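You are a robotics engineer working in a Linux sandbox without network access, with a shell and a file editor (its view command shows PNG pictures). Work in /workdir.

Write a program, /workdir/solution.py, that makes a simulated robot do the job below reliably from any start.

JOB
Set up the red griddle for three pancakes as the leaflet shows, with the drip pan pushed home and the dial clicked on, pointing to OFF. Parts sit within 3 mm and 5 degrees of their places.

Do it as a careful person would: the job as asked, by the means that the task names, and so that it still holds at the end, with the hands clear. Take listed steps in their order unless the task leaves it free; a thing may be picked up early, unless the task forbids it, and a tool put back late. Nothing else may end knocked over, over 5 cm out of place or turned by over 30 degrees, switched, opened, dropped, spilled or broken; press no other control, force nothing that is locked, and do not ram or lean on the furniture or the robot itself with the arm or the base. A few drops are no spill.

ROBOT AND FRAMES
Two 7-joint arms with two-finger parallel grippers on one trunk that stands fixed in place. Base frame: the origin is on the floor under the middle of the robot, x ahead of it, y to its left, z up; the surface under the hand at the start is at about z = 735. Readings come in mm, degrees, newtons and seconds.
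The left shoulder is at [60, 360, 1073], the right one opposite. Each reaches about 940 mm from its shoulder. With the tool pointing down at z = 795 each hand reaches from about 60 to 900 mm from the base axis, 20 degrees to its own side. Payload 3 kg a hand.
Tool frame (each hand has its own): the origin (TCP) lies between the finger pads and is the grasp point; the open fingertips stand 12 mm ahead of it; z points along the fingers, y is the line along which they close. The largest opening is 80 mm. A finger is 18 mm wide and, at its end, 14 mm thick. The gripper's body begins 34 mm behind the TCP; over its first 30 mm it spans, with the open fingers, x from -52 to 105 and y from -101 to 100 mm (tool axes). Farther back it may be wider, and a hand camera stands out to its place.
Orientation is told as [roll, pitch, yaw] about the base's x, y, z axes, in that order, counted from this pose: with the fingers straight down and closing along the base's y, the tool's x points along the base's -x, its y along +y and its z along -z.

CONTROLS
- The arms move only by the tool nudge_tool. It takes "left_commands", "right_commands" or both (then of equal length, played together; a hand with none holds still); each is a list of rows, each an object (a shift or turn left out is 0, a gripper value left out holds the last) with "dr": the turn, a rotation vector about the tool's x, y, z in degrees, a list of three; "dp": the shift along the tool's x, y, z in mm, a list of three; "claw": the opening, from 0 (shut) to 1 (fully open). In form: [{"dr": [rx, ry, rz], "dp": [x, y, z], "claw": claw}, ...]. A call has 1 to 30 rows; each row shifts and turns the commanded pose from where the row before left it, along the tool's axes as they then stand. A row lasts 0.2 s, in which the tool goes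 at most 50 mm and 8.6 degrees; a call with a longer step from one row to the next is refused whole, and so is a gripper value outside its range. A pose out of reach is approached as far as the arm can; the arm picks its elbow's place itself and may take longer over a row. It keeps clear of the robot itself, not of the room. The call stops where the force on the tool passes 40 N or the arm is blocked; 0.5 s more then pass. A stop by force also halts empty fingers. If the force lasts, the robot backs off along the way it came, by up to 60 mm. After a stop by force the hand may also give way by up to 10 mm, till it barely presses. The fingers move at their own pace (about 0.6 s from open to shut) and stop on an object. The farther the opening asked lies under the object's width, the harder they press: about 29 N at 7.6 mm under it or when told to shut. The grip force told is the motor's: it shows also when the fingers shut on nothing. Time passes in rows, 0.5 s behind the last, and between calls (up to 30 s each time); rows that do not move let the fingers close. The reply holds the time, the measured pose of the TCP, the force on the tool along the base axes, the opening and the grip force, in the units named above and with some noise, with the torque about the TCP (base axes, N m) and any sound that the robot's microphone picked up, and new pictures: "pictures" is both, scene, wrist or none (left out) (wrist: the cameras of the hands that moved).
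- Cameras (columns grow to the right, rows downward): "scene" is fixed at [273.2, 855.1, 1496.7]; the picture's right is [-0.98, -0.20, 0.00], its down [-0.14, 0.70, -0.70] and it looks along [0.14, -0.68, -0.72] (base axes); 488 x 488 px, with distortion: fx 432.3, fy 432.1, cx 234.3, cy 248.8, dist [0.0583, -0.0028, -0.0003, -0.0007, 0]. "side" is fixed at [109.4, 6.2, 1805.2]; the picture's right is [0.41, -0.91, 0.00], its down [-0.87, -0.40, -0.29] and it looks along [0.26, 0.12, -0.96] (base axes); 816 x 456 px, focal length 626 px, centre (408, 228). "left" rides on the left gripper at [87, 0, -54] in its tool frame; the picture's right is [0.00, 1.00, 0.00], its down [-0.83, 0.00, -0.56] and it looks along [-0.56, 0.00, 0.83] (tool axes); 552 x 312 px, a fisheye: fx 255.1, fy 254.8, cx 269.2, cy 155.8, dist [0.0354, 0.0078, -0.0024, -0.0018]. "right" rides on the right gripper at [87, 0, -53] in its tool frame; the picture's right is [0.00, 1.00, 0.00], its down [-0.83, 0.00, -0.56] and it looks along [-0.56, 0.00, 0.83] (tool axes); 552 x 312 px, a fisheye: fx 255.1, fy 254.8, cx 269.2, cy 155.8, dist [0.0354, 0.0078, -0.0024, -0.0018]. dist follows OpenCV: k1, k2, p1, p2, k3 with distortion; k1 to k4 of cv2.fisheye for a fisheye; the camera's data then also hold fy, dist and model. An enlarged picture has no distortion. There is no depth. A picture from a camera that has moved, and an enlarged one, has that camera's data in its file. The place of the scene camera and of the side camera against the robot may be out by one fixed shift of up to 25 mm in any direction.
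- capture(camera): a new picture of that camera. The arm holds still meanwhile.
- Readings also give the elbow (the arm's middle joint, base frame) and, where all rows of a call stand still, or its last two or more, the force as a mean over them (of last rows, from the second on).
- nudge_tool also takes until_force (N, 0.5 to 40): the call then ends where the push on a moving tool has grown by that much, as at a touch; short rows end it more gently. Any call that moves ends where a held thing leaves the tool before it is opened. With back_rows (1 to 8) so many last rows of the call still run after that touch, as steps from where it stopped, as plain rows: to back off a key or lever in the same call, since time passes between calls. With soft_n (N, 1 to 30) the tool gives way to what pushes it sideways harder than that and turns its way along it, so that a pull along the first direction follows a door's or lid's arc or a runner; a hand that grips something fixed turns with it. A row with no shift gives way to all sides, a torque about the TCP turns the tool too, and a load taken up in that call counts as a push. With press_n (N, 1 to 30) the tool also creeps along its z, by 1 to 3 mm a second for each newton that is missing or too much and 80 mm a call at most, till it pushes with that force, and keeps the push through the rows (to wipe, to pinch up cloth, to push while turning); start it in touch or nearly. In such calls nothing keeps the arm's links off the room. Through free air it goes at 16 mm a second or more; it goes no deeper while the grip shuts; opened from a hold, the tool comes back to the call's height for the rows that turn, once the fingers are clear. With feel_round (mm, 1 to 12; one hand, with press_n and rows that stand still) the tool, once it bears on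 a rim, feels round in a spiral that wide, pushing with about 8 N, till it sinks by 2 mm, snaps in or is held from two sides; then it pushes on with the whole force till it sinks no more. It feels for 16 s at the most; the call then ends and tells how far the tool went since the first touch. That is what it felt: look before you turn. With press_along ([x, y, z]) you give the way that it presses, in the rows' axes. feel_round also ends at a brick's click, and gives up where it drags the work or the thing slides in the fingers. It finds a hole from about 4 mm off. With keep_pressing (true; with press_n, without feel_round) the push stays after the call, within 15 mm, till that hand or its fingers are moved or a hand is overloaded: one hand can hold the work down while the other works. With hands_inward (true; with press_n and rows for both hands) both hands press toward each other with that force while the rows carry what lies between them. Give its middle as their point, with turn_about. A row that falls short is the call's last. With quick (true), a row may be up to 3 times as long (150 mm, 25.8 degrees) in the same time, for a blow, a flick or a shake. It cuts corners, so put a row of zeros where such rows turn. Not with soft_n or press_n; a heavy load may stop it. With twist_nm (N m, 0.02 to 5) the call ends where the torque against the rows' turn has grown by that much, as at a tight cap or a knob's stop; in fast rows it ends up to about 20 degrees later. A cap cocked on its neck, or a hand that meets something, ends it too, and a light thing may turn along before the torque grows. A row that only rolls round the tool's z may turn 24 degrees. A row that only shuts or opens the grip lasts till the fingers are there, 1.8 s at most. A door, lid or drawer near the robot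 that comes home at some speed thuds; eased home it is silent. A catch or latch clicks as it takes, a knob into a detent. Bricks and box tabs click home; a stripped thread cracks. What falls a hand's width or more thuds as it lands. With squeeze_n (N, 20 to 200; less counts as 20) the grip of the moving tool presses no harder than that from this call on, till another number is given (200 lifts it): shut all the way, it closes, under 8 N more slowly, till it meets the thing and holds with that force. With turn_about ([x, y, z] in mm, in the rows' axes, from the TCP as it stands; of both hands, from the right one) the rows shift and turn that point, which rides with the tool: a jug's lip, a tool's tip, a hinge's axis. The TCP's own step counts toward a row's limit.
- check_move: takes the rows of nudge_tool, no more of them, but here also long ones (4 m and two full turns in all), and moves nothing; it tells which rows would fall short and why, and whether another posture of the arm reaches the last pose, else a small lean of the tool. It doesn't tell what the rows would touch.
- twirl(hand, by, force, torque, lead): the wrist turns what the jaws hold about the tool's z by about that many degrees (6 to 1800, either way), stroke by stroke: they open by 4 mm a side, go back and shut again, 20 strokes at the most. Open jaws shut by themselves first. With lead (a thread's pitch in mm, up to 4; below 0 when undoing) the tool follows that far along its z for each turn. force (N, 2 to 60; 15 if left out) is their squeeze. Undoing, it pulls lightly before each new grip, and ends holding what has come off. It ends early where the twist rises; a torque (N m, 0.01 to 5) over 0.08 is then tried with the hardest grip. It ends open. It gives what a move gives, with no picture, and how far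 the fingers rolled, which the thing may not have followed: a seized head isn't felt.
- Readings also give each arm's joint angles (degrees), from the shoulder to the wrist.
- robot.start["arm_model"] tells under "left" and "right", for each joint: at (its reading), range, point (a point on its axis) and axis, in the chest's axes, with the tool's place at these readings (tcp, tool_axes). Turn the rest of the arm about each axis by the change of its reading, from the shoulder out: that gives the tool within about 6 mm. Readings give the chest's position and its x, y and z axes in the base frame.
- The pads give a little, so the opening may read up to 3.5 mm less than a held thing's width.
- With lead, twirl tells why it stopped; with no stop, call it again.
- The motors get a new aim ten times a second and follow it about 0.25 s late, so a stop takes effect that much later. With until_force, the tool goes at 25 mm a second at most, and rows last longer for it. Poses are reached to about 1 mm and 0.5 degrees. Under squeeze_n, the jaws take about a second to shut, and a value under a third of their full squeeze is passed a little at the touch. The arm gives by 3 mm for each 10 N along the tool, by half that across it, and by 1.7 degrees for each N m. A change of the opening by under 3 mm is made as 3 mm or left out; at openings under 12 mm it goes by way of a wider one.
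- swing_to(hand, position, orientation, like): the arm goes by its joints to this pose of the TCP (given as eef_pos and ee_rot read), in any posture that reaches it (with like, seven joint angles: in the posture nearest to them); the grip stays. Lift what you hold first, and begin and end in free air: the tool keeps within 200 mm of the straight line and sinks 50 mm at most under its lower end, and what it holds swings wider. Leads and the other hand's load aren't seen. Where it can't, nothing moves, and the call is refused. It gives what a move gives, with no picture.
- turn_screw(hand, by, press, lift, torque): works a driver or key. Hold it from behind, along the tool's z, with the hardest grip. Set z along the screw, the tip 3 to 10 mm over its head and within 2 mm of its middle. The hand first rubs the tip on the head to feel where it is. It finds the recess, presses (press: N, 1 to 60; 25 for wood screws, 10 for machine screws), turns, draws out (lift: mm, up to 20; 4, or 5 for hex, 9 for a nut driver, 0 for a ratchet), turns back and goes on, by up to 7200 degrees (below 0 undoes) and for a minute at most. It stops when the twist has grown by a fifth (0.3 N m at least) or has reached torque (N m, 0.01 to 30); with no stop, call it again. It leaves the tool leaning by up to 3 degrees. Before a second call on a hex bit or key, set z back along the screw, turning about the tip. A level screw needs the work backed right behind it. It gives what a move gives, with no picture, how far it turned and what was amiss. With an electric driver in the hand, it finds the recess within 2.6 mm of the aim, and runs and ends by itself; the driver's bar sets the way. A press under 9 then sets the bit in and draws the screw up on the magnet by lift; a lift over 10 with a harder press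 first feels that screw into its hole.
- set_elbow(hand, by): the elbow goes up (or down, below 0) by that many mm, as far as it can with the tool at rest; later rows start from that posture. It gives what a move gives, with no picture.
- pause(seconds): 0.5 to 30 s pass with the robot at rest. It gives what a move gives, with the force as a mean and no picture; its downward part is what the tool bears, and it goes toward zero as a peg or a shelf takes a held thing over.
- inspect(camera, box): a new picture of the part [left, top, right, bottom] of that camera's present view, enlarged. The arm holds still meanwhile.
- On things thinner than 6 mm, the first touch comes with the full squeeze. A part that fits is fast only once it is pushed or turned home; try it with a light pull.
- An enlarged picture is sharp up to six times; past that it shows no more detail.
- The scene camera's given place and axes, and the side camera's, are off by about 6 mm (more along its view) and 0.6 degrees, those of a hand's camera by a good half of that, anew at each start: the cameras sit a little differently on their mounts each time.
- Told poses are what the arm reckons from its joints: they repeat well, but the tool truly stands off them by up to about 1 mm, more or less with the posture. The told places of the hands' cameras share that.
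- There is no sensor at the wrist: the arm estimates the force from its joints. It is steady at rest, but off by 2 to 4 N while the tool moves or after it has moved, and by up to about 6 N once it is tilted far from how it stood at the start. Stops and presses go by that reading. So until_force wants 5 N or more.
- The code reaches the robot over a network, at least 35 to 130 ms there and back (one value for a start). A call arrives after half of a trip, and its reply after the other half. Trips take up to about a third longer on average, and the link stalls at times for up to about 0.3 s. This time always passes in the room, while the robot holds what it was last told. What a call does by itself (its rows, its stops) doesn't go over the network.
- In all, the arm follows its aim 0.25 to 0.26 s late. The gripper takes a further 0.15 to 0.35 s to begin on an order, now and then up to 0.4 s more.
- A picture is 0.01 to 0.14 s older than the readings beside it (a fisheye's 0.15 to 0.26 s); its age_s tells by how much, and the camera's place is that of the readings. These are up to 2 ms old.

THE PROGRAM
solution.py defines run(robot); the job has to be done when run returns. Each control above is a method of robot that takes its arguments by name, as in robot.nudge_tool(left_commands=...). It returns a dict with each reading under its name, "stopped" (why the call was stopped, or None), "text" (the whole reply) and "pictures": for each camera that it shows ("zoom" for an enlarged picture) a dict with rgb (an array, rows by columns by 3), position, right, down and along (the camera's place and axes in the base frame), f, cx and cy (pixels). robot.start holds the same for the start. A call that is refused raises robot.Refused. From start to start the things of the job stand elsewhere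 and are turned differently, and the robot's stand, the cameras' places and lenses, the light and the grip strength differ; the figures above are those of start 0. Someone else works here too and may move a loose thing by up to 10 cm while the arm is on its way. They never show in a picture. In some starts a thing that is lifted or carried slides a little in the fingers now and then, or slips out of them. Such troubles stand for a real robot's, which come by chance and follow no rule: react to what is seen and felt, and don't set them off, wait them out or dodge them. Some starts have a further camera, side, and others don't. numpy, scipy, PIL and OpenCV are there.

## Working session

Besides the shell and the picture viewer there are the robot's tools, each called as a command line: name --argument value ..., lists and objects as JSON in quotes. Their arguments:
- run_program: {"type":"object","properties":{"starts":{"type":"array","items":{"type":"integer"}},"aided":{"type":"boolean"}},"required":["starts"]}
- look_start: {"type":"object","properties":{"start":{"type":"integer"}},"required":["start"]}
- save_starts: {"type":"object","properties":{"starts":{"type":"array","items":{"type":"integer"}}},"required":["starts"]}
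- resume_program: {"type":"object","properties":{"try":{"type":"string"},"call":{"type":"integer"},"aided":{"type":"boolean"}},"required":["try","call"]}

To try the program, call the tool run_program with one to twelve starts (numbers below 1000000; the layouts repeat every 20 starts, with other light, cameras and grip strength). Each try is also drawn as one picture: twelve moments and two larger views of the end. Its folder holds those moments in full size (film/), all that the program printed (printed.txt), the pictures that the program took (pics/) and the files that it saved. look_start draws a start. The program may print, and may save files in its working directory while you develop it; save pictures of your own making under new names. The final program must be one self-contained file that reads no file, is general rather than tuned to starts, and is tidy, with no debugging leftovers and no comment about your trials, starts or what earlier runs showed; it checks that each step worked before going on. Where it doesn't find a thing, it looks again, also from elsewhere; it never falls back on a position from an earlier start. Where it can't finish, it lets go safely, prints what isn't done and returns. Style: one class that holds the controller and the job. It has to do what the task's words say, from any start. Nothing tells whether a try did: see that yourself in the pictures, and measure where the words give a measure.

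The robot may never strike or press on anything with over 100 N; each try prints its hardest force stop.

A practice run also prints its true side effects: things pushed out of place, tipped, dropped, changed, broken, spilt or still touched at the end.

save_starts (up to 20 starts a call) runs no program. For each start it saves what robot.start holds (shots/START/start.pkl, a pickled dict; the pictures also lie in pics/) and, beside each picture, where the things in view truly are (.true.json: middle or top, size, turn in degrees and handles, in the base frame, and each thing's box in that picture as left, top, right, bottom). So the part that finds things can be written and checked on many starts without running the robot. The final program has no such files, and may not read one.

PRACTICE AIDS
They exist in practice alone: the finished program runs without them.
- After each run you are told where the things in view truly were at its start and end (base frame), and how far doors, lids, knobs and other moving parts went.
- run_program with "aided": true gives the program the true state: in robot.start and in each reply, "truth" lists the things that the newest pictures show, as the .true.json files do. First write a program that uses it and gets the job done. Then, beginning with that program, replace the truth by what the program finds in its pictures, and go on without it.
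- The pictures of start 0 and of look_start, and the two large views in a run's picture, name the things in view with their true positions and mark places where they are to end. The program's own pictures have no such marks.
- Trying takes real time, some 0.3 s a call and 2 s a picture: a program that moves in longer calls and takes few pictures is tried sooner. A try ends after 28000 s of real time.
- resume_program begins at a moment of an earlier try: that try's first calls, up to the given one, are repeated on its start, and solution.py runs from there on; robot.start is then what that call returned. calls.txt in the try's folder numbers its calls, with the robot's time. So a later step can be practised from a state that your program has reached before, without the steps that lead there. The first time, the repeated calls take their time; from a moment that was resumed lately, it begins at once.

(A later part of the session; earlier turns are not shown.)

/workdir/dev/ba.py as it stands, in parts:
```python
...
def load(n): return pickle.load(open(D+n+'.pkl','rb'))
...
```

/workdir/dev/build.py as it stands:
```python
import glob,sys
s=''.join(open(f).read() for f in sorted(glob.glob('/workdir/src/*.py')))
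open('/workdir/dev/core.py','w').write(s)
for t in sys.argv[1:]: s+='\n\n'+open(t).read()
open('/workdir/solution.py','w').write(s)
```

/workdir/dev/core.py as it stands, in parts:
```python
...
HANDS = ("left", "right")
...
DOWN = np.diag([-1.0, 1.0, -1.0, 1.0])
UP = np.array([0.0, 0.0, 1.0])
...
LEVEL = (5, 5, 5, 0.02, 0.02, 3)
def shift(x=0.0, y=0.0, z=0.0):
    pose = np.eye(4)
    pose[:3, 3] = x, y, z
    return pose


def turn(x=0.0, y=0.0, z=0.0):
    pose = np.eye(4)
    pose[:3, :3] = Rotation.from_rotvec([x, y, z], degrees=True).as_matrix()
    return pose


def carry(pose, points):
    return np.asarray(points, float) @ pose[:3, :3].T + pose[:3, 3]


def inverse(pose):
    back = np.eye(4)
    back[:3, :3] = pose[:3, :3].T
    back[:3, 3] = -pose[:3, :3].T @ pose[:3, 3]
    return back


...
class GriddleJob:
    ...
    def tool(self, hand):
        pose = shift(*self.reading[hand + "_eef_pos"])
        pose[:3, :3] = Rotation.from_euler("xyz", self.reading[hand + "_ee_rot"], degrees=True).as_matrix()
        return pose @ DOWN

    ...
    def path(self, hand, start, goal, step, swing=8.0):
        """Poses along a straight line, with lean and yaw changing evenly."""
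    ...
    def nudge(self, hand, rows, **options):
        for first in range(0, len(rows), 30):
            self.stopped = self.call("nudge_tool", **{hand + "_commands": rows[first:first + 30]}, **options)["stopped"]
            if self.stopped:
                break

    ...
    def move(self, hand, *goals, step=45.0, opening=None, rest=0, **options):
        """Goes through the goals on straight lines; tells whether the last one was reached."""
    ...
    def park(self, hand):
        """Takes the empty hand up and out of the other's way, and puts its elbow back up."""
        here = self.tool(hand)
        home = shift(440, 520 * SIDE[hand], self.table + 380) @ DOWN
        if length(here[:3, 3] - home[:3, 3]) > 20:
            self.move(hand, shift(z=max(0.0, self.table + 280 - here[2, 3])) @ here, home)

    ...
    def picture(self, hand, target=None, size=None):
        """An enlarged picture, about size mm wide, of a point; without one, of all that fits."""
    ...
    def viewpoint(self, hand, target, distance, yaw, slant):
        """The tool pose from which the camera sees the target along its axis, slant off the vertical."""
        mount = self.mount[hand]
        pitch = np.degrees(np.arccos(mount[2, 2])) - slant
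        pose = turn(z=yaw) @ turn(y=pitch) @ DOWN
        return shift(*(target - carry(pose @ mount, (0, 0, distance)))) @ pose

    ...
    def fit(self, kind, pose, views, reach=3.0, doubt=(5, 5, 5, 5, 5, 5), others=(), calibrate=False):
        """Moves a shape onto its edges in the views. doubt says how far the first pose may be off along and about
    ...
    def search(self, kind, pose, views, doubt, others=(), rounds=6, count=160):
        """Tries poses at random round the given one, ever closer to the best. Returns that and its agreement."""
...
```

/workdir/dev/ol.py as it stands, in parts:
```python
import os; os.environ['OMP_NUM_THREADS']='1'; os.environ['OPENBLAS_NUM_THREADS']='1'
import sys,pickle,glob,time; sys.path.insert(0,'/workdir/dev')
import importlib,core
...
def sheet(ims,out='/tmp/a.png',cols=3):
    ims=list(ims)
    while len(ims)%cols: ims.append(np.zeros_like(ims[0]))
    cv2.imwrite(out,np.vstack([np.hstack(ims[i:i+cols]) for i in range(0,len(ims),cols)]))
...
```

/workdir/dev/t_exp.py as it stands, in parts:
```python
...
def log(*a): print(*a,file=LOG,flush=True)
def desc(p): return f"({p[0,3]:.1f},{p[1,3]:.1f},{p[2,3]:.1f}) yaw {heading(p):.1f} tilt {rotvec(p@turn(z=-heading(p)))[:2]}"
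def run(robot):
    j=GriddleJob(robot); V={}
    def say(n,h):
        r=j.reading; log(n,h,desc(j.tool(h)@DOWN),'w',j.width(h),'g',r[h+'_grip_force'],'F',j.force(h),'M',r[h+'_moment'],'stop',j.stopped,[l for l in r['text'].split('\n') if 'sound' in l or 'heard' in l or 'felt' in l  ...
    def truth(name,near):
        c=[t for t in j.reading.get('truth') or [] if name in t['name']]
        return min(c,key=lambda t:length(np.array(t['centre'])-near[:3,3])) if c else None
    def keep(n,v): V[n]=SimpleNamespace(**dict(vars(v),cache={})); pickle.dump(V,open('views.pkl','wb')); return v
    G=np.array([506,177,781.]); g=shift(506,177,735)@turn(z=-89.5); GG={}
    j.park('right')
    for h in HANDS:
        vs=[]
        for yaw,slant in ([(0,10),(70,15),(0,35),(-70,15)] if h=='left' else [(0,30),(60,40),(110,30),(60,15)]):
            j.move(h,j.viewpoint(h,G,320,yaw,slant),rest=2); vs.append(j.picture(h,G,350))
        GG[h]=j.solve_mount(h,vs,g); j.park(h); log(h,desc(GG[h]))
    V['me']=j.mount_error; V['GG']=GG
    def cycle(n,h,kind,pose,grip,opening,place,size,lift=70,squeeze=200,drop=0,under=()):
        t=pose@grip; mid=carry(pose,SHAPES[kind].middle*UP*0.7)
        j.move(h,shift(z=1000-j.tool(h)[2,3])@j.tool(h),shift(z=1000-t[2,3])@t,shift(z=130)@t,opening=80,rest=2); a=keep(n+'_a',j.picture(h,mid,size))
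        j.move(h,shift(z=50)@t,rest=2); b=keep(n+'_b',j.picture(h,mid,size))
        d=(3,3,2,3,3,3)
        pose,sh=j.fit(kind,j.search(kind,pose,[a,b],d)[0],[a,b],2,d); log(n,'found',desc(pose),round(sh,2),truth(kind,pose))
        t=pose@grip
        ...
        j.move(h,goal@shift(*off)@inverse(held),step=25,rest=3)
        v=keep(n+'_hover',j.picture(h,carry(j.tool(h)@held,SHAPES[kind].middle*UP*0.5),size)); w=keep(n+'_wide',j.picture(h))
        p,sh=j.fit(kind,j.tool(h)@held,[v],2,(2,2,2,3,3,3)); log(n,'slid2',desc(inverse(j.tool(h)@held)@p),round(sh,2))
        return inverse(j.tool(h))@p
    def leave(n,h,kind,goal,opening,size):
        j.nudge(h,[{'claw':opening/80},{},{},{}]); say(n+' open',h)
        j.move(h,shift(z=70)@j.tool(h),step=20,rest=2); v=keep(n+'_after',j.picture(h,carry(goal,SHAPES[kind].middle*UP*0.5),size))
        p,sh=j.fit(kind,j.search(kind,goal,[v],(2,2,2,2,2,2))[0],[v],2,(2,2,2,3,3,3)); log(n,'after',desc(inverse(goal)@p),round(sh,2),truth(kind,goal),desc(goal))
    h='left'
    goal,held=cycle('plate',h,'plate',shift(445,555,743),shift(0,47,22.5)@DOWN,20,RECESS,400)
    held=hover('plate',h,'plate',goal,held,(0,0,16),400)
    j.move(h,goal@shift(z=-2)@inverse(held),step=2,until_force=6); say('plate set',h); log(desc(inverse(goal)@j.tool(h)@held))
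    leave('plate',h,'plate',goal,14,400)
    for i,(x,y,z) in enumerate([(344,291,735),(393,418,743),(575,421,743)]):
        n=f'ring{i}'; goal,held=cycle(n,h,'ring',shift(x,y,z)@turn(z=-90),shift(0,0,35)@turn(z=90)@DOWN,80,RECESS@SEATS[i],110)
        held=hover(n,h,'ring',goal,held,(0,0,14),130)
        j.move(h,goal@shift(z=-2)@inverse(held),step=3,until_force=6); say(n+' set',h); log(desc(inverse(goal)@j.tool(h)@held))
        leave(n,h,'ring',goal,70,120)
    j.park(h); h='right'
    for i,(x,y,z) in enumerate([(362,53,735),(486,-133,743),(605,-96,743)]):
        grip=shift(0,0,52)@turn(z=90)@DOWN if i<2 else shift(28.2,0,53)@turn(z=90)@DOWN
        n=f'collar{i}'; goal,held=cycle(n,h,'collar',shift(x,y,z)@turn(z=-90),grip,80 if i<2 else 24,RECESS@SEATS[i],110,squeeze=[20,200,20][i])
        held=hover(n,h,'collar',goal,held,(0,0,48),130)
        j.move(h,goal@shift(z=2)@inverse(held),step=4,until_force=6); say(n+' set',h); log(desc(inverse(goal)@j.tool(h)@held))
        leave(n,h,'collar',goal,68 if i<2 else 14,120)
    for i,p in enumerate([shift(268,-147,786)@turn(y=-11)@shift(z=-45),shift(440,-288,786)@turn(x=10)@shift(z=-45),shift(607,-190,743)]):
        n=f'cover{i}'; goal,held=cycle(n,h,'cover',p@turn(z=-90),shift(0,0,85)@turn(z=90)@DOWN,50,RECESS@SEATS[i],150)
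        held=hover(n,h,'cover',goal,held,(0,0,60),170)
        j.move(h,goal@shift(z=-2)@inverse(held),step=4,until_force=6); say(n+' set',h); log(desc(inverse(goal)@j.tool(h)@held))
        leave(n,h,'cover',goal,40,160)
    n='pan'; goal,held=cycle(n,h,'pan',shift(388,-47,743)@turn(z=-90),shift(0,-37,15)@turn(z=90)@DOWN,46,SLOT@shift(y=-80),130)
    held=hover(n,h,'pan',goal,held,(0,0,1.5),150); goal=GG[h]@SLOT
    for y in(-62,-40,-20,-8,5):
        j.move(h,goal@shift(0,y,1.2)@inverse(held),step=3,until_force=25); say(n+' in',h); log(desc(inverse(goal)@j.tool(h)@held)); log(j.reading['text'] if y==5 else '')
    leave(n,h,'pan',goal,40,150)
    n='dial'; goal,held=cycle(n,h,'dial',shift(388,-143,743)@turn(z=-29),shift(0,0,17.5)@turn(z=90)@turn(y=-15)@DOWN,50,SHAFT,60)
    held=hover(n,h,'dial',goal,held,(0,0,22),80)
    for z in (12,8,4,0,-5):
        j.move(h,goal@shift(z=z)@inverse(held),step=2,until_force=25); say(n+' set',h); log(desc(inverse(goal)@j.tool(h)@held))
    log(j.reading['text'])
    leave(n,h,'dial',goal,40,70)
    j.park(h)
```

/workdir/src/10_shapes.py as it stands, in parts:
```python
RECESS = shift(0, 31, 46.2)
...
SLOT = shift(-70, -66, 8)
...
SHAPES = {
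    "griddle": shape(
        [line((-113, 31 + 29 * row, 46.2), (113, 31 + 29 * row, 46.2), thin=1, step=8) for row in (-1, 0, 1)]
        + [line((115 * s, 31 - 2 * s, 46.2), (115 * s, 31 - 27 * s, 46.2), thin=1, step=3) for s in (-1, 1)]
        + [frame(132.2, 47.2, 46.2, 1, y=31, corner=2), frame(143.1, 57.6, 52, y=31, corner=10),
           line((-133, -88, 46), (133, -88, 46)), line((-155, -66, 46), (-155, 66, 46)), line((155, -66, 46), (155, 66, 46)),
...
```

View /tmp/a.png

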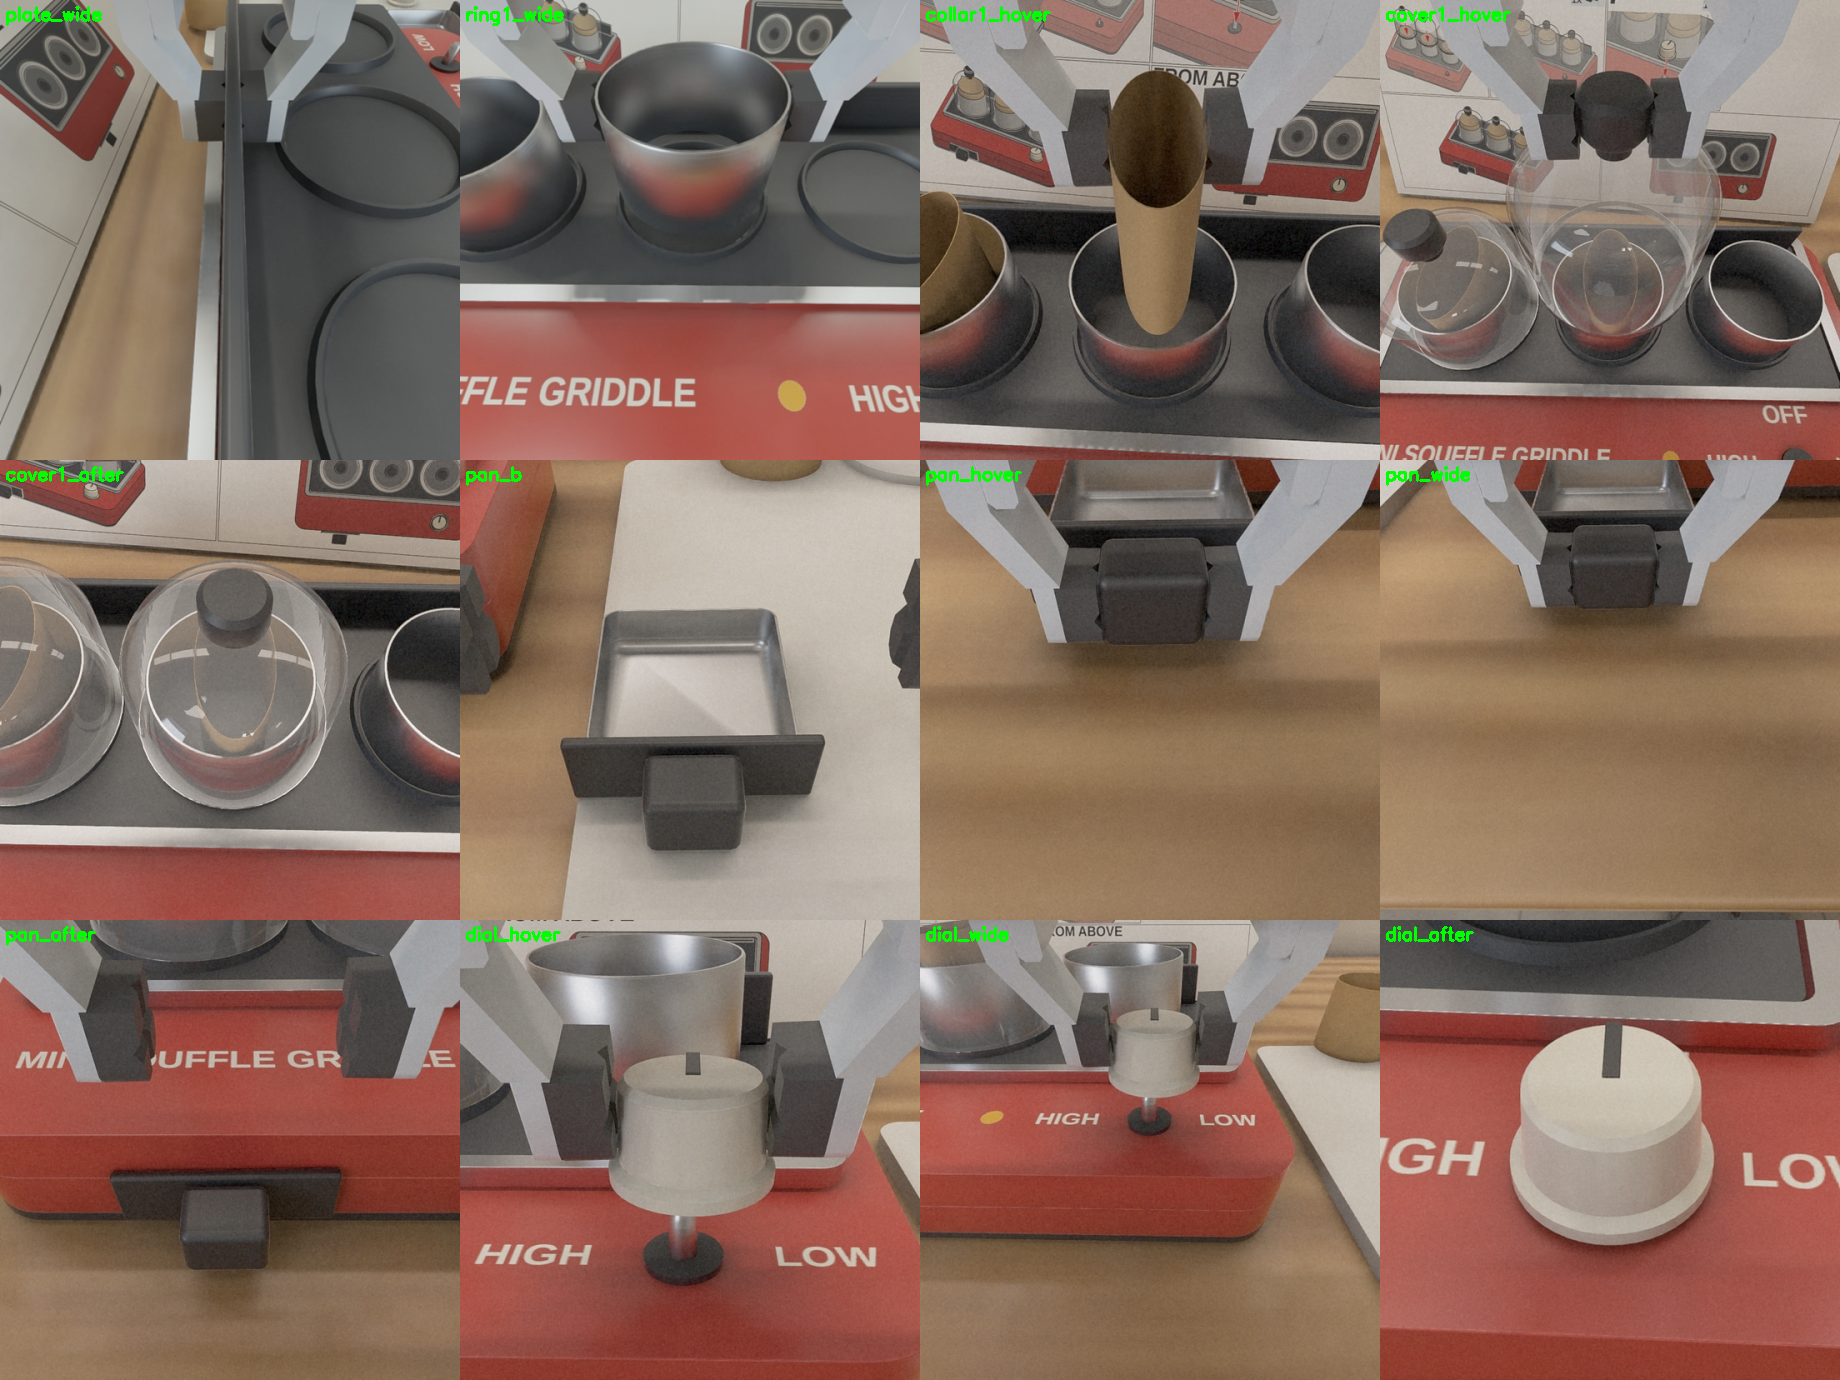

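```bash
cd /workdir; python3 - <<'E'
s=open('dev/t_exp.py').read()
head=s[:s.index("    h='left'\n")]
head=head.replace("    j.park('right')\n    for h in HANDS:","    j.park('left')\n    for h in ['right']:").replace("j.park(h); log(h","log(h").replace("'stop',j.stopped,","'stop',bool(j.stopped),r.get(h+'_mean force'),")
tail='''    h='right'
    def find(n,kind,pose,grip,size):
        t=pose@grip; mid=carry(pose,SHAPES[kind].middle*UP*0.7)
        j.move(h,shift(z=1000-j.tool(h)[2,3])@j.tool(h),shift(z=1000-t[2,3])@t,shift(z=130)@t,opening=80,rest=2); a=keep(n+'_a',j.picture(h,mid,size))
        j.move(h,shift(z=60)@t,rest=2); b=keep(n+'_b',j.picture(h,mid,size)); d=(3,3,2,3,3,3)
        pose,sh=j.fit(kind,j.search(kind,pose,[a,b],d)[0],[a,b],2,d); log(n,'found',desc(pose),round(sh,2),truth(kind,pose)); return pose
    def shake(n,kind,pose,size):
        t=j.tool(h); held=inverse(t)@pose
        for k,goals in enumerate([[shift(z=40)@t],[shift(z=100)@t,shift(-60,0,100)@t,shift(z=100)@t,shift(z=40)@t]]):
            j.move(h,*goals,step=25,rest=3); say(n+' lifted',h)
            v=keep(n+f'_held{k}',j.picture(h,carry(j.tool(h)@held,SHAPES[kind].middle*UP*0.7),size))
            p,sh=j.fit(kind,j.search(kind,j.tool(h)@held,[v],(2,2,2,2,2,2))[0],[v],2,(2,2,2,3,3,3)); log(n,'slid',desc(inverse(j.tool(h)@held)@p),round(sh,2),truth(kind,p))
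        j.move(h,shift(z=1)@t,step=10)
    grip=shift(28.2,0,54)@turn(z=90)@turn(z=-90)@turn(z=90)@DOWN
    p=find('c0','collar',shift(362,53,735)@turn(z=-90),grip,110); p=shift(*p[:2,3],735)@turn(z=-90)
    j.move(h,shift(z=25)@p@grip,opening=20,rest=3); j.move(h,p@grip,until_force=8); j.nudge(h,[{'claw':0},{},{},{}]); say('c0 shut',h)
    shake('c0','collar',p,110); j.nudge(h,[{'claw':0.2},{},{}]); say('c0 open',h)
    grip=shift(0,0,50)@turn(z=90)@DOWN
    p=find('c1','collar',shift(486,-133,743)@turn(z=-90),grip,110); p=shift(*p[:2,3],743)@turn(z=-90)
    j.move(h,p@grip,until_force=8)
    for w in (60,56.5,53):
        j.nudge(h,[{'claw':w/80},{},{},{}]); say(f'c1 {w}',h)
    shake('c1','collar',p,110)
    for w in (50,47,44):
        j.nudge(h,[{'claw':w/80},{},{},{}]); say(f'c1 {w}',h)
    j.nudge(h,[{'claw':1},{},{}])
    grip=shift(0,-37,15)@turn(z=90)@DOWN
    p=find('pan','pan',shift(388,-47,743)@turn(z=-90),grip,130); dz=743-p[2,3]; p=shift(z=dz)@p; log('dz',dz)
    j.move(h,shift(z=30)@p@grip,opening=46,rest=3); j.move(h,p@grip,until_force=8); j.nudge(h,[{'claw':0},{},{},{}]); say('pan shut',h); held=inverse(j.tool(h))@p
    g=GG[h].copy(); g[2,3]=735; goal=g@SLOT
    j.move(h,shift(z=120)@j.tool(h),goal@shift(0,-85,120)@inverse(held),step=25)
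    for z in (90,60,35):
        j.move(h,goal@shift(0,-85,z)@inverse(held),step=20,rest=3); keep(f'pan_h{z}',j.picture(h))
    j.move(h,goal@shift(0,-75,2)@inverse(held),step=10,rest=3); keep('pan_h2',j.picture(h))
    for y in(-68,-64,-60,-55,-50,-40,-30):
        j.move(h,goal@shift(0,y,2)@inverse(held),step=3,until_force=25,rest=3); say('pan in',h); log(desc(inverse(goal)@j.tool(h)@held),truth('pan',goal))
    j.nudge(h,[{'claw':0.5},{},{}]); say('open',h)
    push=shift(0,-55,17)@turn(z=90)@DOWN
    j.move(h,goal@shift(0,-42,0)@push,step=10); j.nudge(h,[{'claw':0},{},{},{}]); say('behind',h)
    for y in (-32,-26,-20,-14,-9,-6,-4,-3,-2,-1,0,1,2,3,4,6):
        j.move(h,goal@shift(0,y,0)@push,step=2,until_force=25,rest=3); say(f'push {y}',h); log(desc(inverse(goal)@j.tool(h)@inverse(push))[:22])
        if y>-5 and y%2==0: j.picture(h); log(truth('pan',goal),truth('red gr',goal))
    j.move(h,goal@shift(0,-10,0)@push,goal@shift(0,-10,90)@push,step=15,rest=2); keep('pan_end',j.picture(h)); log(truth('pan',goal),truth('red gr',goal))
'''
open('dev/t_exp2.py','w').write(head+tail)
E
python3 dev/build.py dev/t_exp2.py
```

```text
(no output)
```

run_program --starts '[0]' --aided true

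```text
start 0: the program ran to its end; ended at 135 s after 89 calls; force stops 4, the hardest at 50 N; side effects: none; picture: runs/007_start0/film.png
truly, at the start (base frame, mm): red griddle middle [506.0, 177.0, 765.0], turned -89.0 degrees; griddle plate middle [445.0, 555.0, 758.0], turned 0.0 degrees; pancake ring middle [344.0, 291.0, 755.0], turned -49.0 degrees; paper collar middle [362.0, 53.0, 761.0], turned -3.0 degrees; steam cover middle [268.0, -147.0, 786.0], turned 104.0 degrees; pancake ring middle [393.0, 418.0, 763.0], turned -115.0 degrees; paper collar middle [486.0, -133.0, 769.0], turned 116.0 degrees; steam cover middle [440.0, -288.0, 786.0], turned -164.0 degrees; pancake ring middle [575.0, 421.0, 763.0], turned -90.0 degrees; paper collar middle [605.0, -96.0, 769.0], turned -15.0 degrees; steam cover middle [607.0, -190.0, 788.0], turned 174.0 degrees; drip pan middle [388.0, -47.0, 754.0], turned -90.0 degrees; heat dial middle [388.0, -143.0, 752.0], turned -29.0 degrees; leaflet middle [755.0, 185.0, 868.0], turned -94.0 degrees; white prep board middle [445.0, -143.0, 739.0], turned -90.0 degrees; beater whisk middle [685.0, -361.0, 819.0], turned -90.0 degrees
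truly, at the end (base frame, mm): red griddle middle [527.0, 176.0, 765.0], turned -95.0 degrees; griddle plate middle [445.0, 555.0, 758.0], turned 0.0 degrees; pancake ring middle [319.0, 305.0, 755.0], turned 0.0 degrees; paper collar middle [308.0, 37.0, 761.0], turned -5.0 degrees; steam cover middle [268.0, -147.0, 786.0], turned 104.0 degrees; pancake ring middle [393.0, 418.0, 763.0], turned -115.0 degrees; paper collar middle [487.0, -133.0, 769.0], turned 116.0 degrees; steam cover middle [440.0, -288.0, 786.0], turned -164.0 degrees; pancake ring middle [575.0, 421.0, 763.0], turned -90.0 degrees; paper collar middle [605.0, -96.0, 769.0], turned -15.0 degrees; steam cover middle [607.0, -190.0, 788.0], turned 174.0 degrees; drip pan middle [384.0, 247.0, 746.0], turned -81.0 degrees; heat dial middle [388.0, -143.0, 752.0], turned -29.0 degrees; white prep board middle [445.0, 493.0, 739.0], turned -90.0 degrees; leaflet middle [755.0, 185.0, 868.0], turned -94.0 degrees; white prep board middle [445.0, -143.0, 739.0], turned -90.0 degrees
```

```bash
cd /workdir; sed "s/'size': [^]]*], //g; s/'name': //g; s/'centre': //g; s/'foot_top_z'://g; s/ right ([^)]*) yaw [^]]*]//" runs/007_start0/log.txt | cut -c1-220
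```

```text
right (505.7,176.6,734.1) yaw -89.3 tilt [-0. -0.]
c0 found (361.9,52.0,734.0) yaw -89.2 tilt [-0.  0.] 0.79 {'paper collar', [362.0, 53.0, 761.0], 'yaw': -3.0, 'tilt': 0,  [735.0, 787.0]}
c0 shut w 0.0 g 23.0 F [ 0.7  2.  -1.8] M [-0.28, 0.06, -0.02] stop False [0.62, 2.09, -1.61] []
c0 lifted w 0.0 g 23.0 F [ 0.3  2.2 -2.3] M [-0.21, 0.16, -0.13] stop False [0.39, 1.81, -1.83] []
c0 slid (-1.8,0.7,-0.7) yaw -2.0 tilt [2.2 1.3] 0.16 {'paper collar', [308.0, 37.0, 761.0], 'yaw': -5.0, 'tilt': 0,  [735.0, 787.0]}
c0 lifted w 0.0 g 23.3 F [ 1.1  3.1 -1.7] M [-0.38, 0.15, -0.05] stop False [1.03, 2.78, -1.94] []
c0 slid (-0.4,1.0,-0.7) yaw -0.7 tilt [2.3 1.7] 0.16 {'paper collar', [308.0, 37.0, 761.0], 'yaw': -5.0, 'tilt': 0,  [735.0, 787.0]}
c0 open w 16.0 g 0.0 F [-1.   0.9 -0.4] M [-0.16, -0.11, 0.02] stop False [-0.84, 0.87, -0.48] []
c1 found (486.0,-133.7,742.0) yaw -90.5 tilt [ 0. -0.] 0.94 {'paper collar', [486.0, -133.0, 769.0], 'yaw': 116.0, 'tilt': 0,  [743.0, 795.0]}
c1 60 w 59.5 g 0.0 F [1.1 0.8 0.1] M [-0.05, 0.13, 0.0] stop False [1.23, 0.8, -0.01] []
c1 56.5 w 57.0 g 1.2 F [1.2 0.7 0. ] M [-0.05, 0.14, 0.0] stop False [1.21, 0.82, -0.01] []
c1 53 w 52.8 g 2.7 F [1.4 0.8 0.7] M [-0.01, 0.15, 0.0] stop True [1.25, 0.9, 0.33] []
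c1 lifted w 52.5 g 2.3 F [ 0.3  2.2 -0.6] M [-0.27, 0.21, -0.15] stop False [0.06, 1.81, -0.51] []
c1 slid (1.3,4.0,-3.0) yaw 1.8 tilt [ 1.2 -0.2] 0.67 {'paper collar', [486.0, -134.0, 809.0], 'yaw': 116.0, 'tilt': 0,  [783.0, 835.0]}
c1 lifted w 52.5 g 2.0 F [ 0.8  2.  -0.4] M [-0.19, 0.18, 0.05] stop False [0.66, 1.95, -0.65] []
c1 slid (0.9,4.0,-3.0) yaw 2.1 tilt [1.1 0. ] 0.69 {'paper collar', [486.0, -133.0, 809.0], 'yaw': 116.0, 'tilt': 0,  [783.0, 835.0]}
c1 50 w 51.2 g 4.0 F [0.5 2.  0.4] M [-0.19, 0.09, -0.01] stop False [0.31, 2.04, 0.46] []
c1 47 w 48.0 g 5.9 F [0.4 2.  0.5] M [-0.19, 0.08, -0.01] stop False [0.29, 2.05, 0.43] []
c1 44 w 45.1 g 6.4 F [0.4 2.  0.5] M [-0.19, 0.08, 0.0] stop False [0.25, 1.99, 0.44] []
pan found (388.3,-47.6,741.5) yaw -89.6 tilt [ 0.2 -0.4] 0.9 {'drip pan', [388.0, -47.0, 754.0], 'yaw': -90.0, 'tilt': 0,  [743.0, 765.0]}
dz 1.4666917474341972
pan shut w 25.6 g 29.2 F [-0.1  1.6 -0.6] M [-0.21, -0.07, 0.12] stop False [-0.13, 1.38, -0.7] []
pan in w 25.9 g 28.6 F [-0.2  0.5 -0.8] M [-0.03, -0.1, -0.16] stop True [0.28, 2.21, -1.67] []
(-7.7,-75.1,30.1) yaw 0.4 tilt [0.5 1.6] {'drip pan', [363.0, 253.0, 786.0], 'yaw': -89.0, 'tilt': 4,  [771.0, 801.0]}
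pan in w 25.9 g 28.5 F [0.8 1.8 0.7] M [-0.2, 0.11, -0.11] stop True [0.28, 2.21, -1.67] []
(-7.6,-76.1,30.2) yaw -0.0 tilt [0.2 0.5] {'drip pan', [362.0, 253.0, 786.0], 'yaw': -89.0, 'tilt': 3,  [772.0, 800.0]}
pan in w 25.9 g 28.9 F [1.5 0.2 0.7] M [-0.09, 0.1, -0.07] stop True [0.28, 2.21, -1.67] []
(-7.9,-72.3,30.3) yaw 0.1 tilt [0.5 0.9] {'drip pan', [366.0, 253.0, 786.0], 'yaw': -89.0, 'tilt': 4,  [772.0, 801.0]}
pan in w 25.9 g 29.2 F [ 0.1  0.8 -0.6] M [-0.18, 0.14, -0.1] stop True [0.28, 2.21, -1.67] []
(-8.9,-68.0,30.0) yaw 0.0 tilt [0.3 1.6] {'drip pan', [370.0, 254.0, 786.0], 'yaw': -89.0, 'tilt': 4,  [772.0, 801.0]}
pan in w 25.6 g 29.4 F [ 0.3  0.6 -0.8] M [-0.09, 0.01, -0.02] stop True [0.28, 2.21, -1.67] []
(-9.5,-67.4,30.4) yaw -0.2 tilt [0.4 1.2] {'drip pan', [371.0, 254.0, 786.0], 'yaw': -89.0, 'tilt': 4,  [772.0, 801.0]}
pan in w 25.6 g 29.1 F [ 0.   2.2 -1.7] M [-0.26, 0.14, -0.05] stop True [0.28, 2.21, -1.67] []
(-9.2,-67.0,30.4) yaw 0.2 tilt [0.1 0.7] {'drip pan', [371.0, 254.0, 786.0], 'yaw': -89.0, 'tilt': 3,  [772.0, 800.0]}
pan in w 25.9 g 28.6 F [0.4 0.7 1. ] M [-0.11, 0.02, -0.18] stop True [0.28, 2.21, -1.67] []
(-9.1,-65.4,30.1) yaw 0.1 tilt [0.3 0.8] {'drip pan', [373.0, 254.0, 786.0], 'yaw': -89.0, 'tilt': 3,  [772.0, 800.0]}
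open w 39.7 g 0.1 F [-0.4  1.6 -1.8] M [-0.13, 0.04, -0.17] stop False [-0.2, 1.76, -1.55] []
behind w 0.0 g 22.9 F [-0.8  1.9 -1. ] M [-0.28, 0.0, -0.05] stop False [-1.09, 1.42, -0.32] []
push -32 w 0.0 g 22.2 F [-10.1   0.4  17.1] M [-0.35, 0.31, 0.02] stop False [-9.91, -0.65, 17.62] []
(-3.6,-35.9,8.9) yaw 0
push -26 w 10.2 g 0.9 F [2.2 0.6 1.8] M [-0.26, 0.23, -0.09] stop True [-9.91, -0.65, 17.62] []
(-4.3,-32.5,8.7) yaw -
push -20 w 0.0 g 0.1 F [1.2 1.7 2.4] M [-0.12, 0.07, -0.07] stop True [-9.91, -0.65, 17.62] []
(-4.9,-30.3,8.8) yaw 0
push -14 w 0.0 g 0.1 F [1.4 0.8 0.8] M [-0.17, 0.13, -0.12] stop True [-9.91, -0.65, 17.62] []
(-4.8,-23.7,8.2) yaw 0
push -9 w 0.0 g 0.1 F [ 1.4  1.9 -0.7] M [-0.21, 0.15, -0.1] stop True [-9.91, -0.65, 17.62] []
(-5.5,-19.6,8.2) yaw -
push -6 w 0.0 g 0.4 F [ 0.5  2.8 -1.7] M [-0.29, 0.0, -0.09] stop True [-9.91, -0.65, 17.62] []
(-5.3,-16.3,8.3) yaw 0
push -4 w 0.0 g 0.5 F [ 0.6  2.  -0.1] M [-0.1, 0.02, -0.17] stop True [-9.91, -0.65, 17.62] []
(-5.7,-13.5,8.0) yaw 0
{'drip pan', [385.0, 250.0, 746.0], 'yaw': -78.0, 'tilt': 0,  [735.0, 757.0]} {'red griddle', [521.0, 177.0, 765.0], 'yaw': -94.0, 'tilt': 0,  [735.0, 794.0]}
push -3 w 0.0 g 0.1 F [ 0.6  1.1 -0.3] M [-0.1, 0.05, 0.04] stop True [-17.93, 4.69, 16.56] []
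(-5.5,-11.4,8.4) yaw 0
push -2 w 0.0 g 0.1 F [-17.6   3.1  16.6] M [-0.42, 0.28, -0.23] stop False [-16.02, 3.83, 15.7] []
(-5.3,-10.4,8.1) yaw 0
{'drip pan', [386.0, 251.0, 746.0], 'yaw': -78.0, 'tilt': 0,  [735.0, 757.0]} {'red griddle', [521.0, 177.0, 765.0], 'yaw': -94.0, 'tilt': 0,  [735.0, 794.0]}
push -1 w 0.0 g 0.1 F [-22.5   3.6  30.7] M [-0.48, 0.6, -0.25] stop False [-22.47, 3.6, 30.76] []
(-4.1,-3.1,8.4) yaw -0
push 0 w 0.0 g 0.0 F [ 0.2  1.2 -1.4] M [-0.07, 0.14, 0.0] stop True [-22.47, 3.6, 30.76] []
(-3.9,-2.7,6.8) yaw -0
{'drip pan', [392.0, 249.0, 746.0], 'yaw': -76.0, 'tilt': 0,  [735.0, 757.0]} {'red griddle', [527.0, 176.0, 765.0], 'yaw': -95.0, 'tilt': 0,  [735.0, 794.0]}
push 1 w 0.0 g 0.0 F [-0.5  1.5 -0.5] M [-0.25, 0.05, -0.02] stop False [-0.5, 1.35, -0.69] []
(-0.1,1.0,1.1) yaw -0.
push 2 w 0.0 g 0.1 F [-0.7  1.6 -1. ] M [-0.23, -0.01, 0.05] stop False [-0.74, 1.48, -1.12] []
(-0.4,2.0,-0.1) yaw -0
{'drip pan', [392.0, 249.0, 746.0], 'yaw': -76.0, 'tilt': 0,  [735.0, 757.0]} {'red griddle', [527.0, 176.0, 765.0], 'yaw': -95.0, 'tilt': 0,  [735.0, 794.0]}
push 3 w 0.0 g 0.2 F [ 0.1  0.7 -1.6] M [-0.11, 0.11, -0.1] stop False [-0.06, 0.73, -1.59] []
(0.6,3.2,-0.2) yaw -0.
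push 4 w 0.0 g 0.1 F [-0.1  0.9 -1.7] M [-0.16, 0.03, -0.05] stop False [-0.05, 1.2, -1.7] []
(-0.8,4.0,0.1) yaw -0.
{'drip pan', [392.0, 249.0, 746.0], 'yaw': -76.0, 'tilt': 0,  [735.0, 757.0]} {'red griddle', [527.0, 176.0, 765.0], 'yaw': -95.0, 'tilt': 0,  [735.0, 794.0]}
push 6 w 0.0 g 0.2 F [ 0.1  1.3 -1.3] M [-0.17, 0.12, -0.09] stop False [0.3, 1.29, -1.34] []
(0.6,5.6,0.3) yaw -0.0
{'drip pan', [392.0, 249.0, 746.0], 'yaw': -76.0, 'tilt': 0,  [735.0, 757.0]} {'red griddle', [527.0, 176.0, 765.0], 'yaw': -95.0, 'tilt': 0,  [735.0, 794.0]}
{'drip pan', [384.0, 247.0, 746.0], 'yaw': -81.0, 'tilt': 0,  [735.0, 757.0]} {'red griddle', [527.0, 176.0, 765.0], 'yaw': -95.0, 'tilt': 0,  [735.0, 794.0]}
```

```bash
cd /workdir; cat > /tmp/a.py <<'E'
import sys; sys.path.insert(0,'/workdir/dev')
from ol import *
ims=[]
for r,names in (('006',['collar1_a','collar2_a','collar2_b','collar2_held']),('007',['c0_b','c0_held0','c1_held0','pan_h90','pan_h60','pan_h35'])):
  V=pickle.load(open(f'runs/{r}_start0/views.pkl','rb'))
  for n in names:
    im=(255*(V[n].rgb[::-1,::-1,::-1]/255.)**0.7).astype(np.uint8)
    im=cv2.resize(im,(340,340),interpolation=cv2.INTER_AREA); cv2.putText(im,r+n,(5,20),0,0.6,(0,255,0),2); ims.append(im)
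sheet(ims,'/tmp/a.png',5)
E
python3 /tmp/a.py; head -30 runs/007_start0/calls.txt | cut -c1-150; ls runs/006_start0 runs/006_start0/pics | head -30
```

```text
1 2.4 s nudge_tool
2 5.3 s nudge_tool
3 5.3 s inspect
4 8.1 s nudge_tool
5 8.2 s inspect
6 10.7 s nudge_tool
7 10.8 s inspect
8 13.5 s nudge_tool
9 13.6 s inspect
10 18.3 s nudge_tool
11 18.4 s inspect
12 19.7 s nudge_tool
13 19.8 s inspect
14 21.4 s nudge_tool
15 22.9 s nudge_tool
16 24.5 s nudge_tool
17 26.0 s nudge_tool
18 26.1 s inspect
19 29.7 s nudge_tool
20 29.7 s inspect
21 31.2 s nudge_tool
22 32.7 s nudge_tool
23 36.1 s nudge_tool
24 36.1 s inspect
25 37.5 s nudge_tool
26 37.5 s inspect
27 40.7 s nudge_tool
28 42.4 s nudge_tool
29 43.8 s nudge_tool
30 45.1 s nudge_tool
runs/006_start0:
calls.txt
film
film.png
log.txt
pics
printed.txt
solution.py
views.pkl

runs/006_start0/pics:
000_left.json
000_left.png
000_right.json
000_right.png
000_scene.json
000_scene.png
000_side.json
000_side.png
003_zoom.json
003_zoom.png
006_zoom.json
006_zoom.png
008_zoom.json
008_zoom.png
011_zoom.json
011_zoom.png
015_zoom.json
015_zoom.png
017_zoom.json
```

View /tmp/a.png

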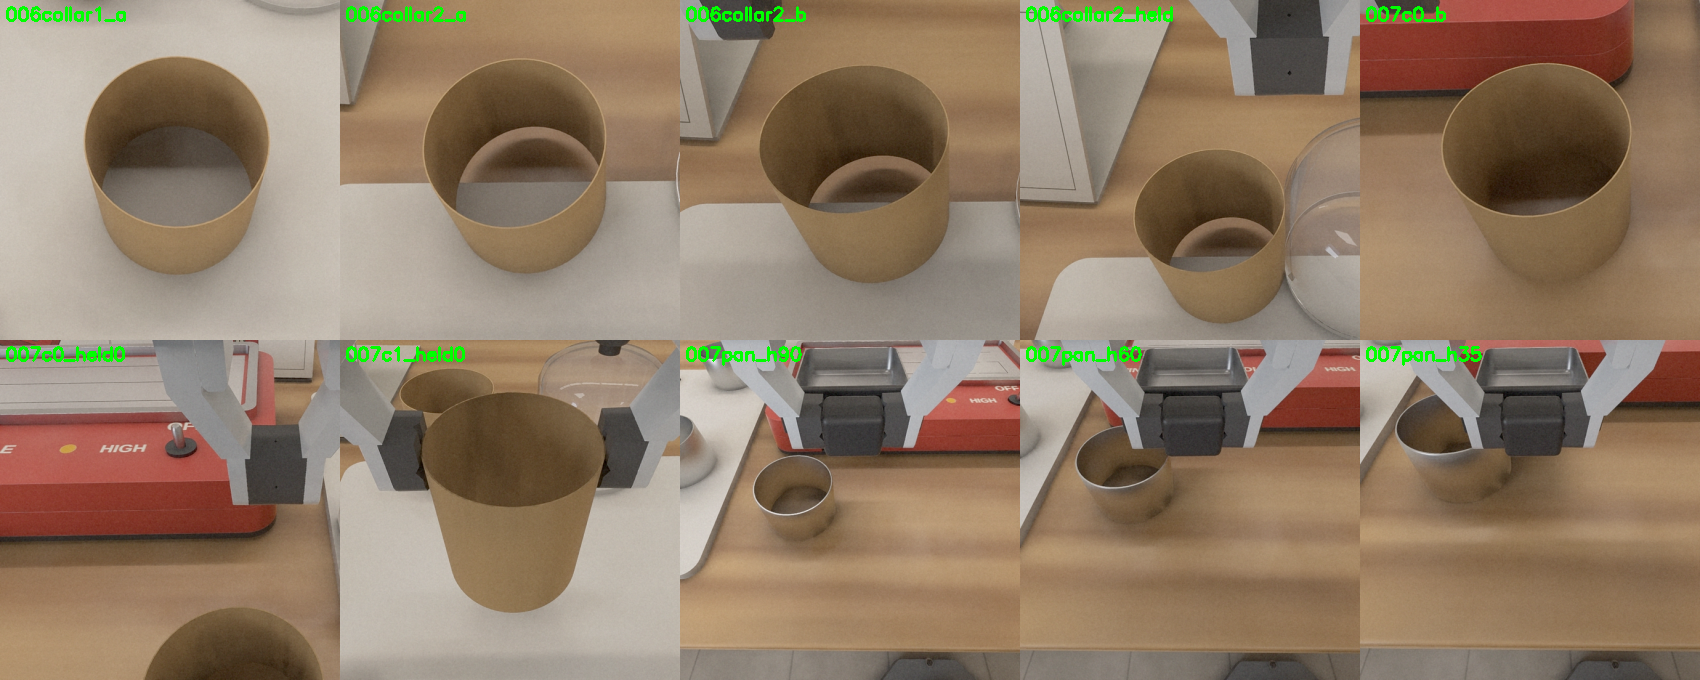

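```bash
cd /workdir
grep -n inspect runs/006_start0/calls.txt | awk '{print $1}' | cut -d: -f1 | tr '\n' ' '; python3 - <<'E'
import pickle,sys
sys.path.insert(0,'/workdir/dev')
from ol import *
V=pickle.load(open('/workdir/runs/006_start0/views.pkl','rb')); print([k for k in V if not k.endswith('_in')][-24:])
E
```

```text
3 5 7 9 12 14 16 18 21 23 28 31 32 36 38 40 45 48 49 53 55 57 62 65 66 70 72 74 79 82 83 87 90 92 97 100 101 105 107 109 114 117 118 122 124 126 131 134 135 139 141 143 148 151 152 156 158 160 165 168 169 173 175 177 182 185 186 190 192 194 199 202 203 211 213 215 220 223 224 232 ['cover1_a', 'cover1_b', 'cover1_held', 'cover1_hover', 'cover1_wide', 'cover1_after', 'cover2_a', 'cover2_b', 'cover2_held', 'cover2_hover', 'cover2_wide', 'cover2_after', 'pan_a', 'pan_b', 'pan_held', 'pan_hover', 'pan_wide', 'pan_after', 'dial_a', 'dial_b', 'dial_held', 'dial_hover', 'dial_wide', 'dial_after']
```

```bash
cd /workdir; python3 - <<'E'
s=open('dev/t_exp2.py').read()
a=s.index("    j=GriddleJob(robot)"); 
s=s.replace("    j=GriddleJob(robot); V={}","""    old=pickle.load(open('/workdir/runs/006_start0/views.pkl','rb')); s0=pickle.load(open('/workdir/shots/0/start.pkl','rb'))
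    j=GriddleJob(SimpleNamespace(start=s0)); V={}; now=dict(robot.start)
    class R:
        start=s0
        def __getattr__(self,k): return getattr(robot,k)
    j.robot=R(); j.reading.update(now); j.mount_error=old['me']; j.mount_error['right']=shift(z=-1.8)@j.mount_error['right']""")
a=s.index("    j.park('left')"); b=s.index("    V['me']")
s=s[:a]+"""    h='right'; vs=[]
    j.move(h,shift(z=100)@j.tool(h))
    for yaw,slant in [(0,30),(40,40)]:
        j.move(h,j.viewpoint(h,G,330,yaw,slant),rest=2,opening=80); vs.append(j.picture(h,G,350))
    GG[h],sh=j.fit('griddle',g,vs,3,LEVEL,[('plate',g@RECESS)]); log(desc(GG[h]),sh)
"""+s[b:]
a=s.index("    grip=shift(28.2,0,54)"); b=s.index("    grip=shift(0,-37,15)")
s=s[:a]+"""    grip=shift(-28.2,0,54)@turn(z=90)@DOWN
    p=find('c0','collar',shift(605,-94,743)@turn(z=-90),grip,110); p=shift(*p[:2,3],743)@turn(z=-90)
    j.nudge(h,[{'claw':0.25},{},{}]); j.move(h,shift(z=25)@p@grip,rest=2); keep('c0_low',j.picture(h,carry(p,(0,0,40)),120)); j.move(h,p@grip,until_force=8); j.nudge(h,[{'claw':0},{},{},{}]); say('c0 shut',h)
    shake('c0','collar',p,110); j.nudge(h,[{'claw':0.2},{},{}]); say('c0 open',h)
"""+s[b:]
s=s.replace("for z in (90,60,35):\n        j.move(h,goal@shift(0,-85,z)","for y,z in ((-45,100),(-45,70),(-85,50)):\n        j.move(h,goal@shift(0,y,z)")
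s=s.replace("j.move(h,shift(z=30)@p@grip,opening=46,rest=3)","j.nudge(h,[{'claw':0.55},{},{}]); j.move(h,shift(z=30)@p@grip,rest=3)")
s=s.replace("truth('pan',goal))\n    j.nudge","'')\n    j.nudge")
s=s.replace("j.move(h,goal@shift(0,-42,0)@push,step=10)","keep('pan_half',j.picture(h)); log(truth('pan',goal)); j.move(h,goal@shift(0,-42,0)@push,step=10)")
open('dev/t_exp2.py','w').write(s)
E
python3 dev/build.py dev/t_exp2.py
```

```text
(no output)
```

resume_program --try "runs/006_start0" --call 190 --aided true

```text
start 0: the program ran to its end; ended at 387 s after 72 calls; force stops 0; side effects: griddle collar0 broken; griddle collar1 broken; picture: runs/008_start0/film.png
truly, at the start (base frame, mm): red griddle middle [506.0, 177.0, 765.0], turned -89.0 degrees; griddle plate middle [445.0, 555.0, 758.0], turned 0.0 degrees; pancake ring middle [344.0, 291.0, 755.0], turned -49.0 degrees; paper collar middle [362.0, 53.0, 761.0], turned -3.0 degrees; steam cover middle [268.0, -147.0, 786.0], turned 104.0 degrees; pancake ring middle [393.0, 418.0, 763.0], turned -115.0 degrees; paper collar middle [486.0, -133.0, 769.0], turned 116.0 degrees; steam cover middle [440.0, -288.0, 786.0], turned -164.0 degrees; pancake ring middle [575.0, 421.0, 763.0], turned -90.0 degrees; paper collar middle [605.0, -96.0, 769.0], turned -15.0 degrees; steam cover middle [607.0, -190.0, 788.0], turned 174.0 degrees; drip pan middle [388.0, -47.0, 754.0], turned -90.0 degrees; heat dial middle [388.0, -143.0, 752.0], turned -29.0 degrees; leaflet middle [755.0, 185.0, 868.0], turned -94.0 degrees; white prep board middle [445.0, -143.0, 739.0], turned -90.0 degrees; beater whisk middle [685.0, -361.0, 819.0], turned -90.0 degrees
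truly, at the end (base frame, mm): red griddle middle [527.0, 174.0, 765.0], turned -94.0 degrees; griddle plate middle [556.0, 172.0, 796.0], turned -94.0 degrees; pancake ring middle [557.0, 258.0, 806.0], turned -53.0 degrees; paper collar middle [556.0, 255.0, 812.0], turned -10.0 degrees; steam cover middle [556.0, 258.0, 831.0], turned 101.0 degrees; pancake ring middle [550.0, 173.0, 806.0], turned -119.0 degrees; paper collar middle [550.0, 172.0, 812.0], turned 114.0 degrees; steam cover middle [550.0, 172.0, 831.0], turned -166.0 degrees; pancake ring middle [545.0, 87.0, 806.0], turned -94.0 degrees; paper collar middle [605.0, -93.0, 769.0], turned -17.0 degrees; steam cover middle [607.0, -174.0, 788.0], turned 173.0 degrees; drip pan middle [443.0, 249.0, 755.0], turned -91.0 degrees; heat dial middle [388.0, -143.0, 752.0], turned -29.0 degrees; white prep board middle [445.0, 493.0, 739.0], turned -90.0 degrees; leaflet middle [755.0, 185.0, 868.0], turned -94.0 degrees; white prep board middle [445.0, -143.0, 739.0], turned -90.0 degrees
```

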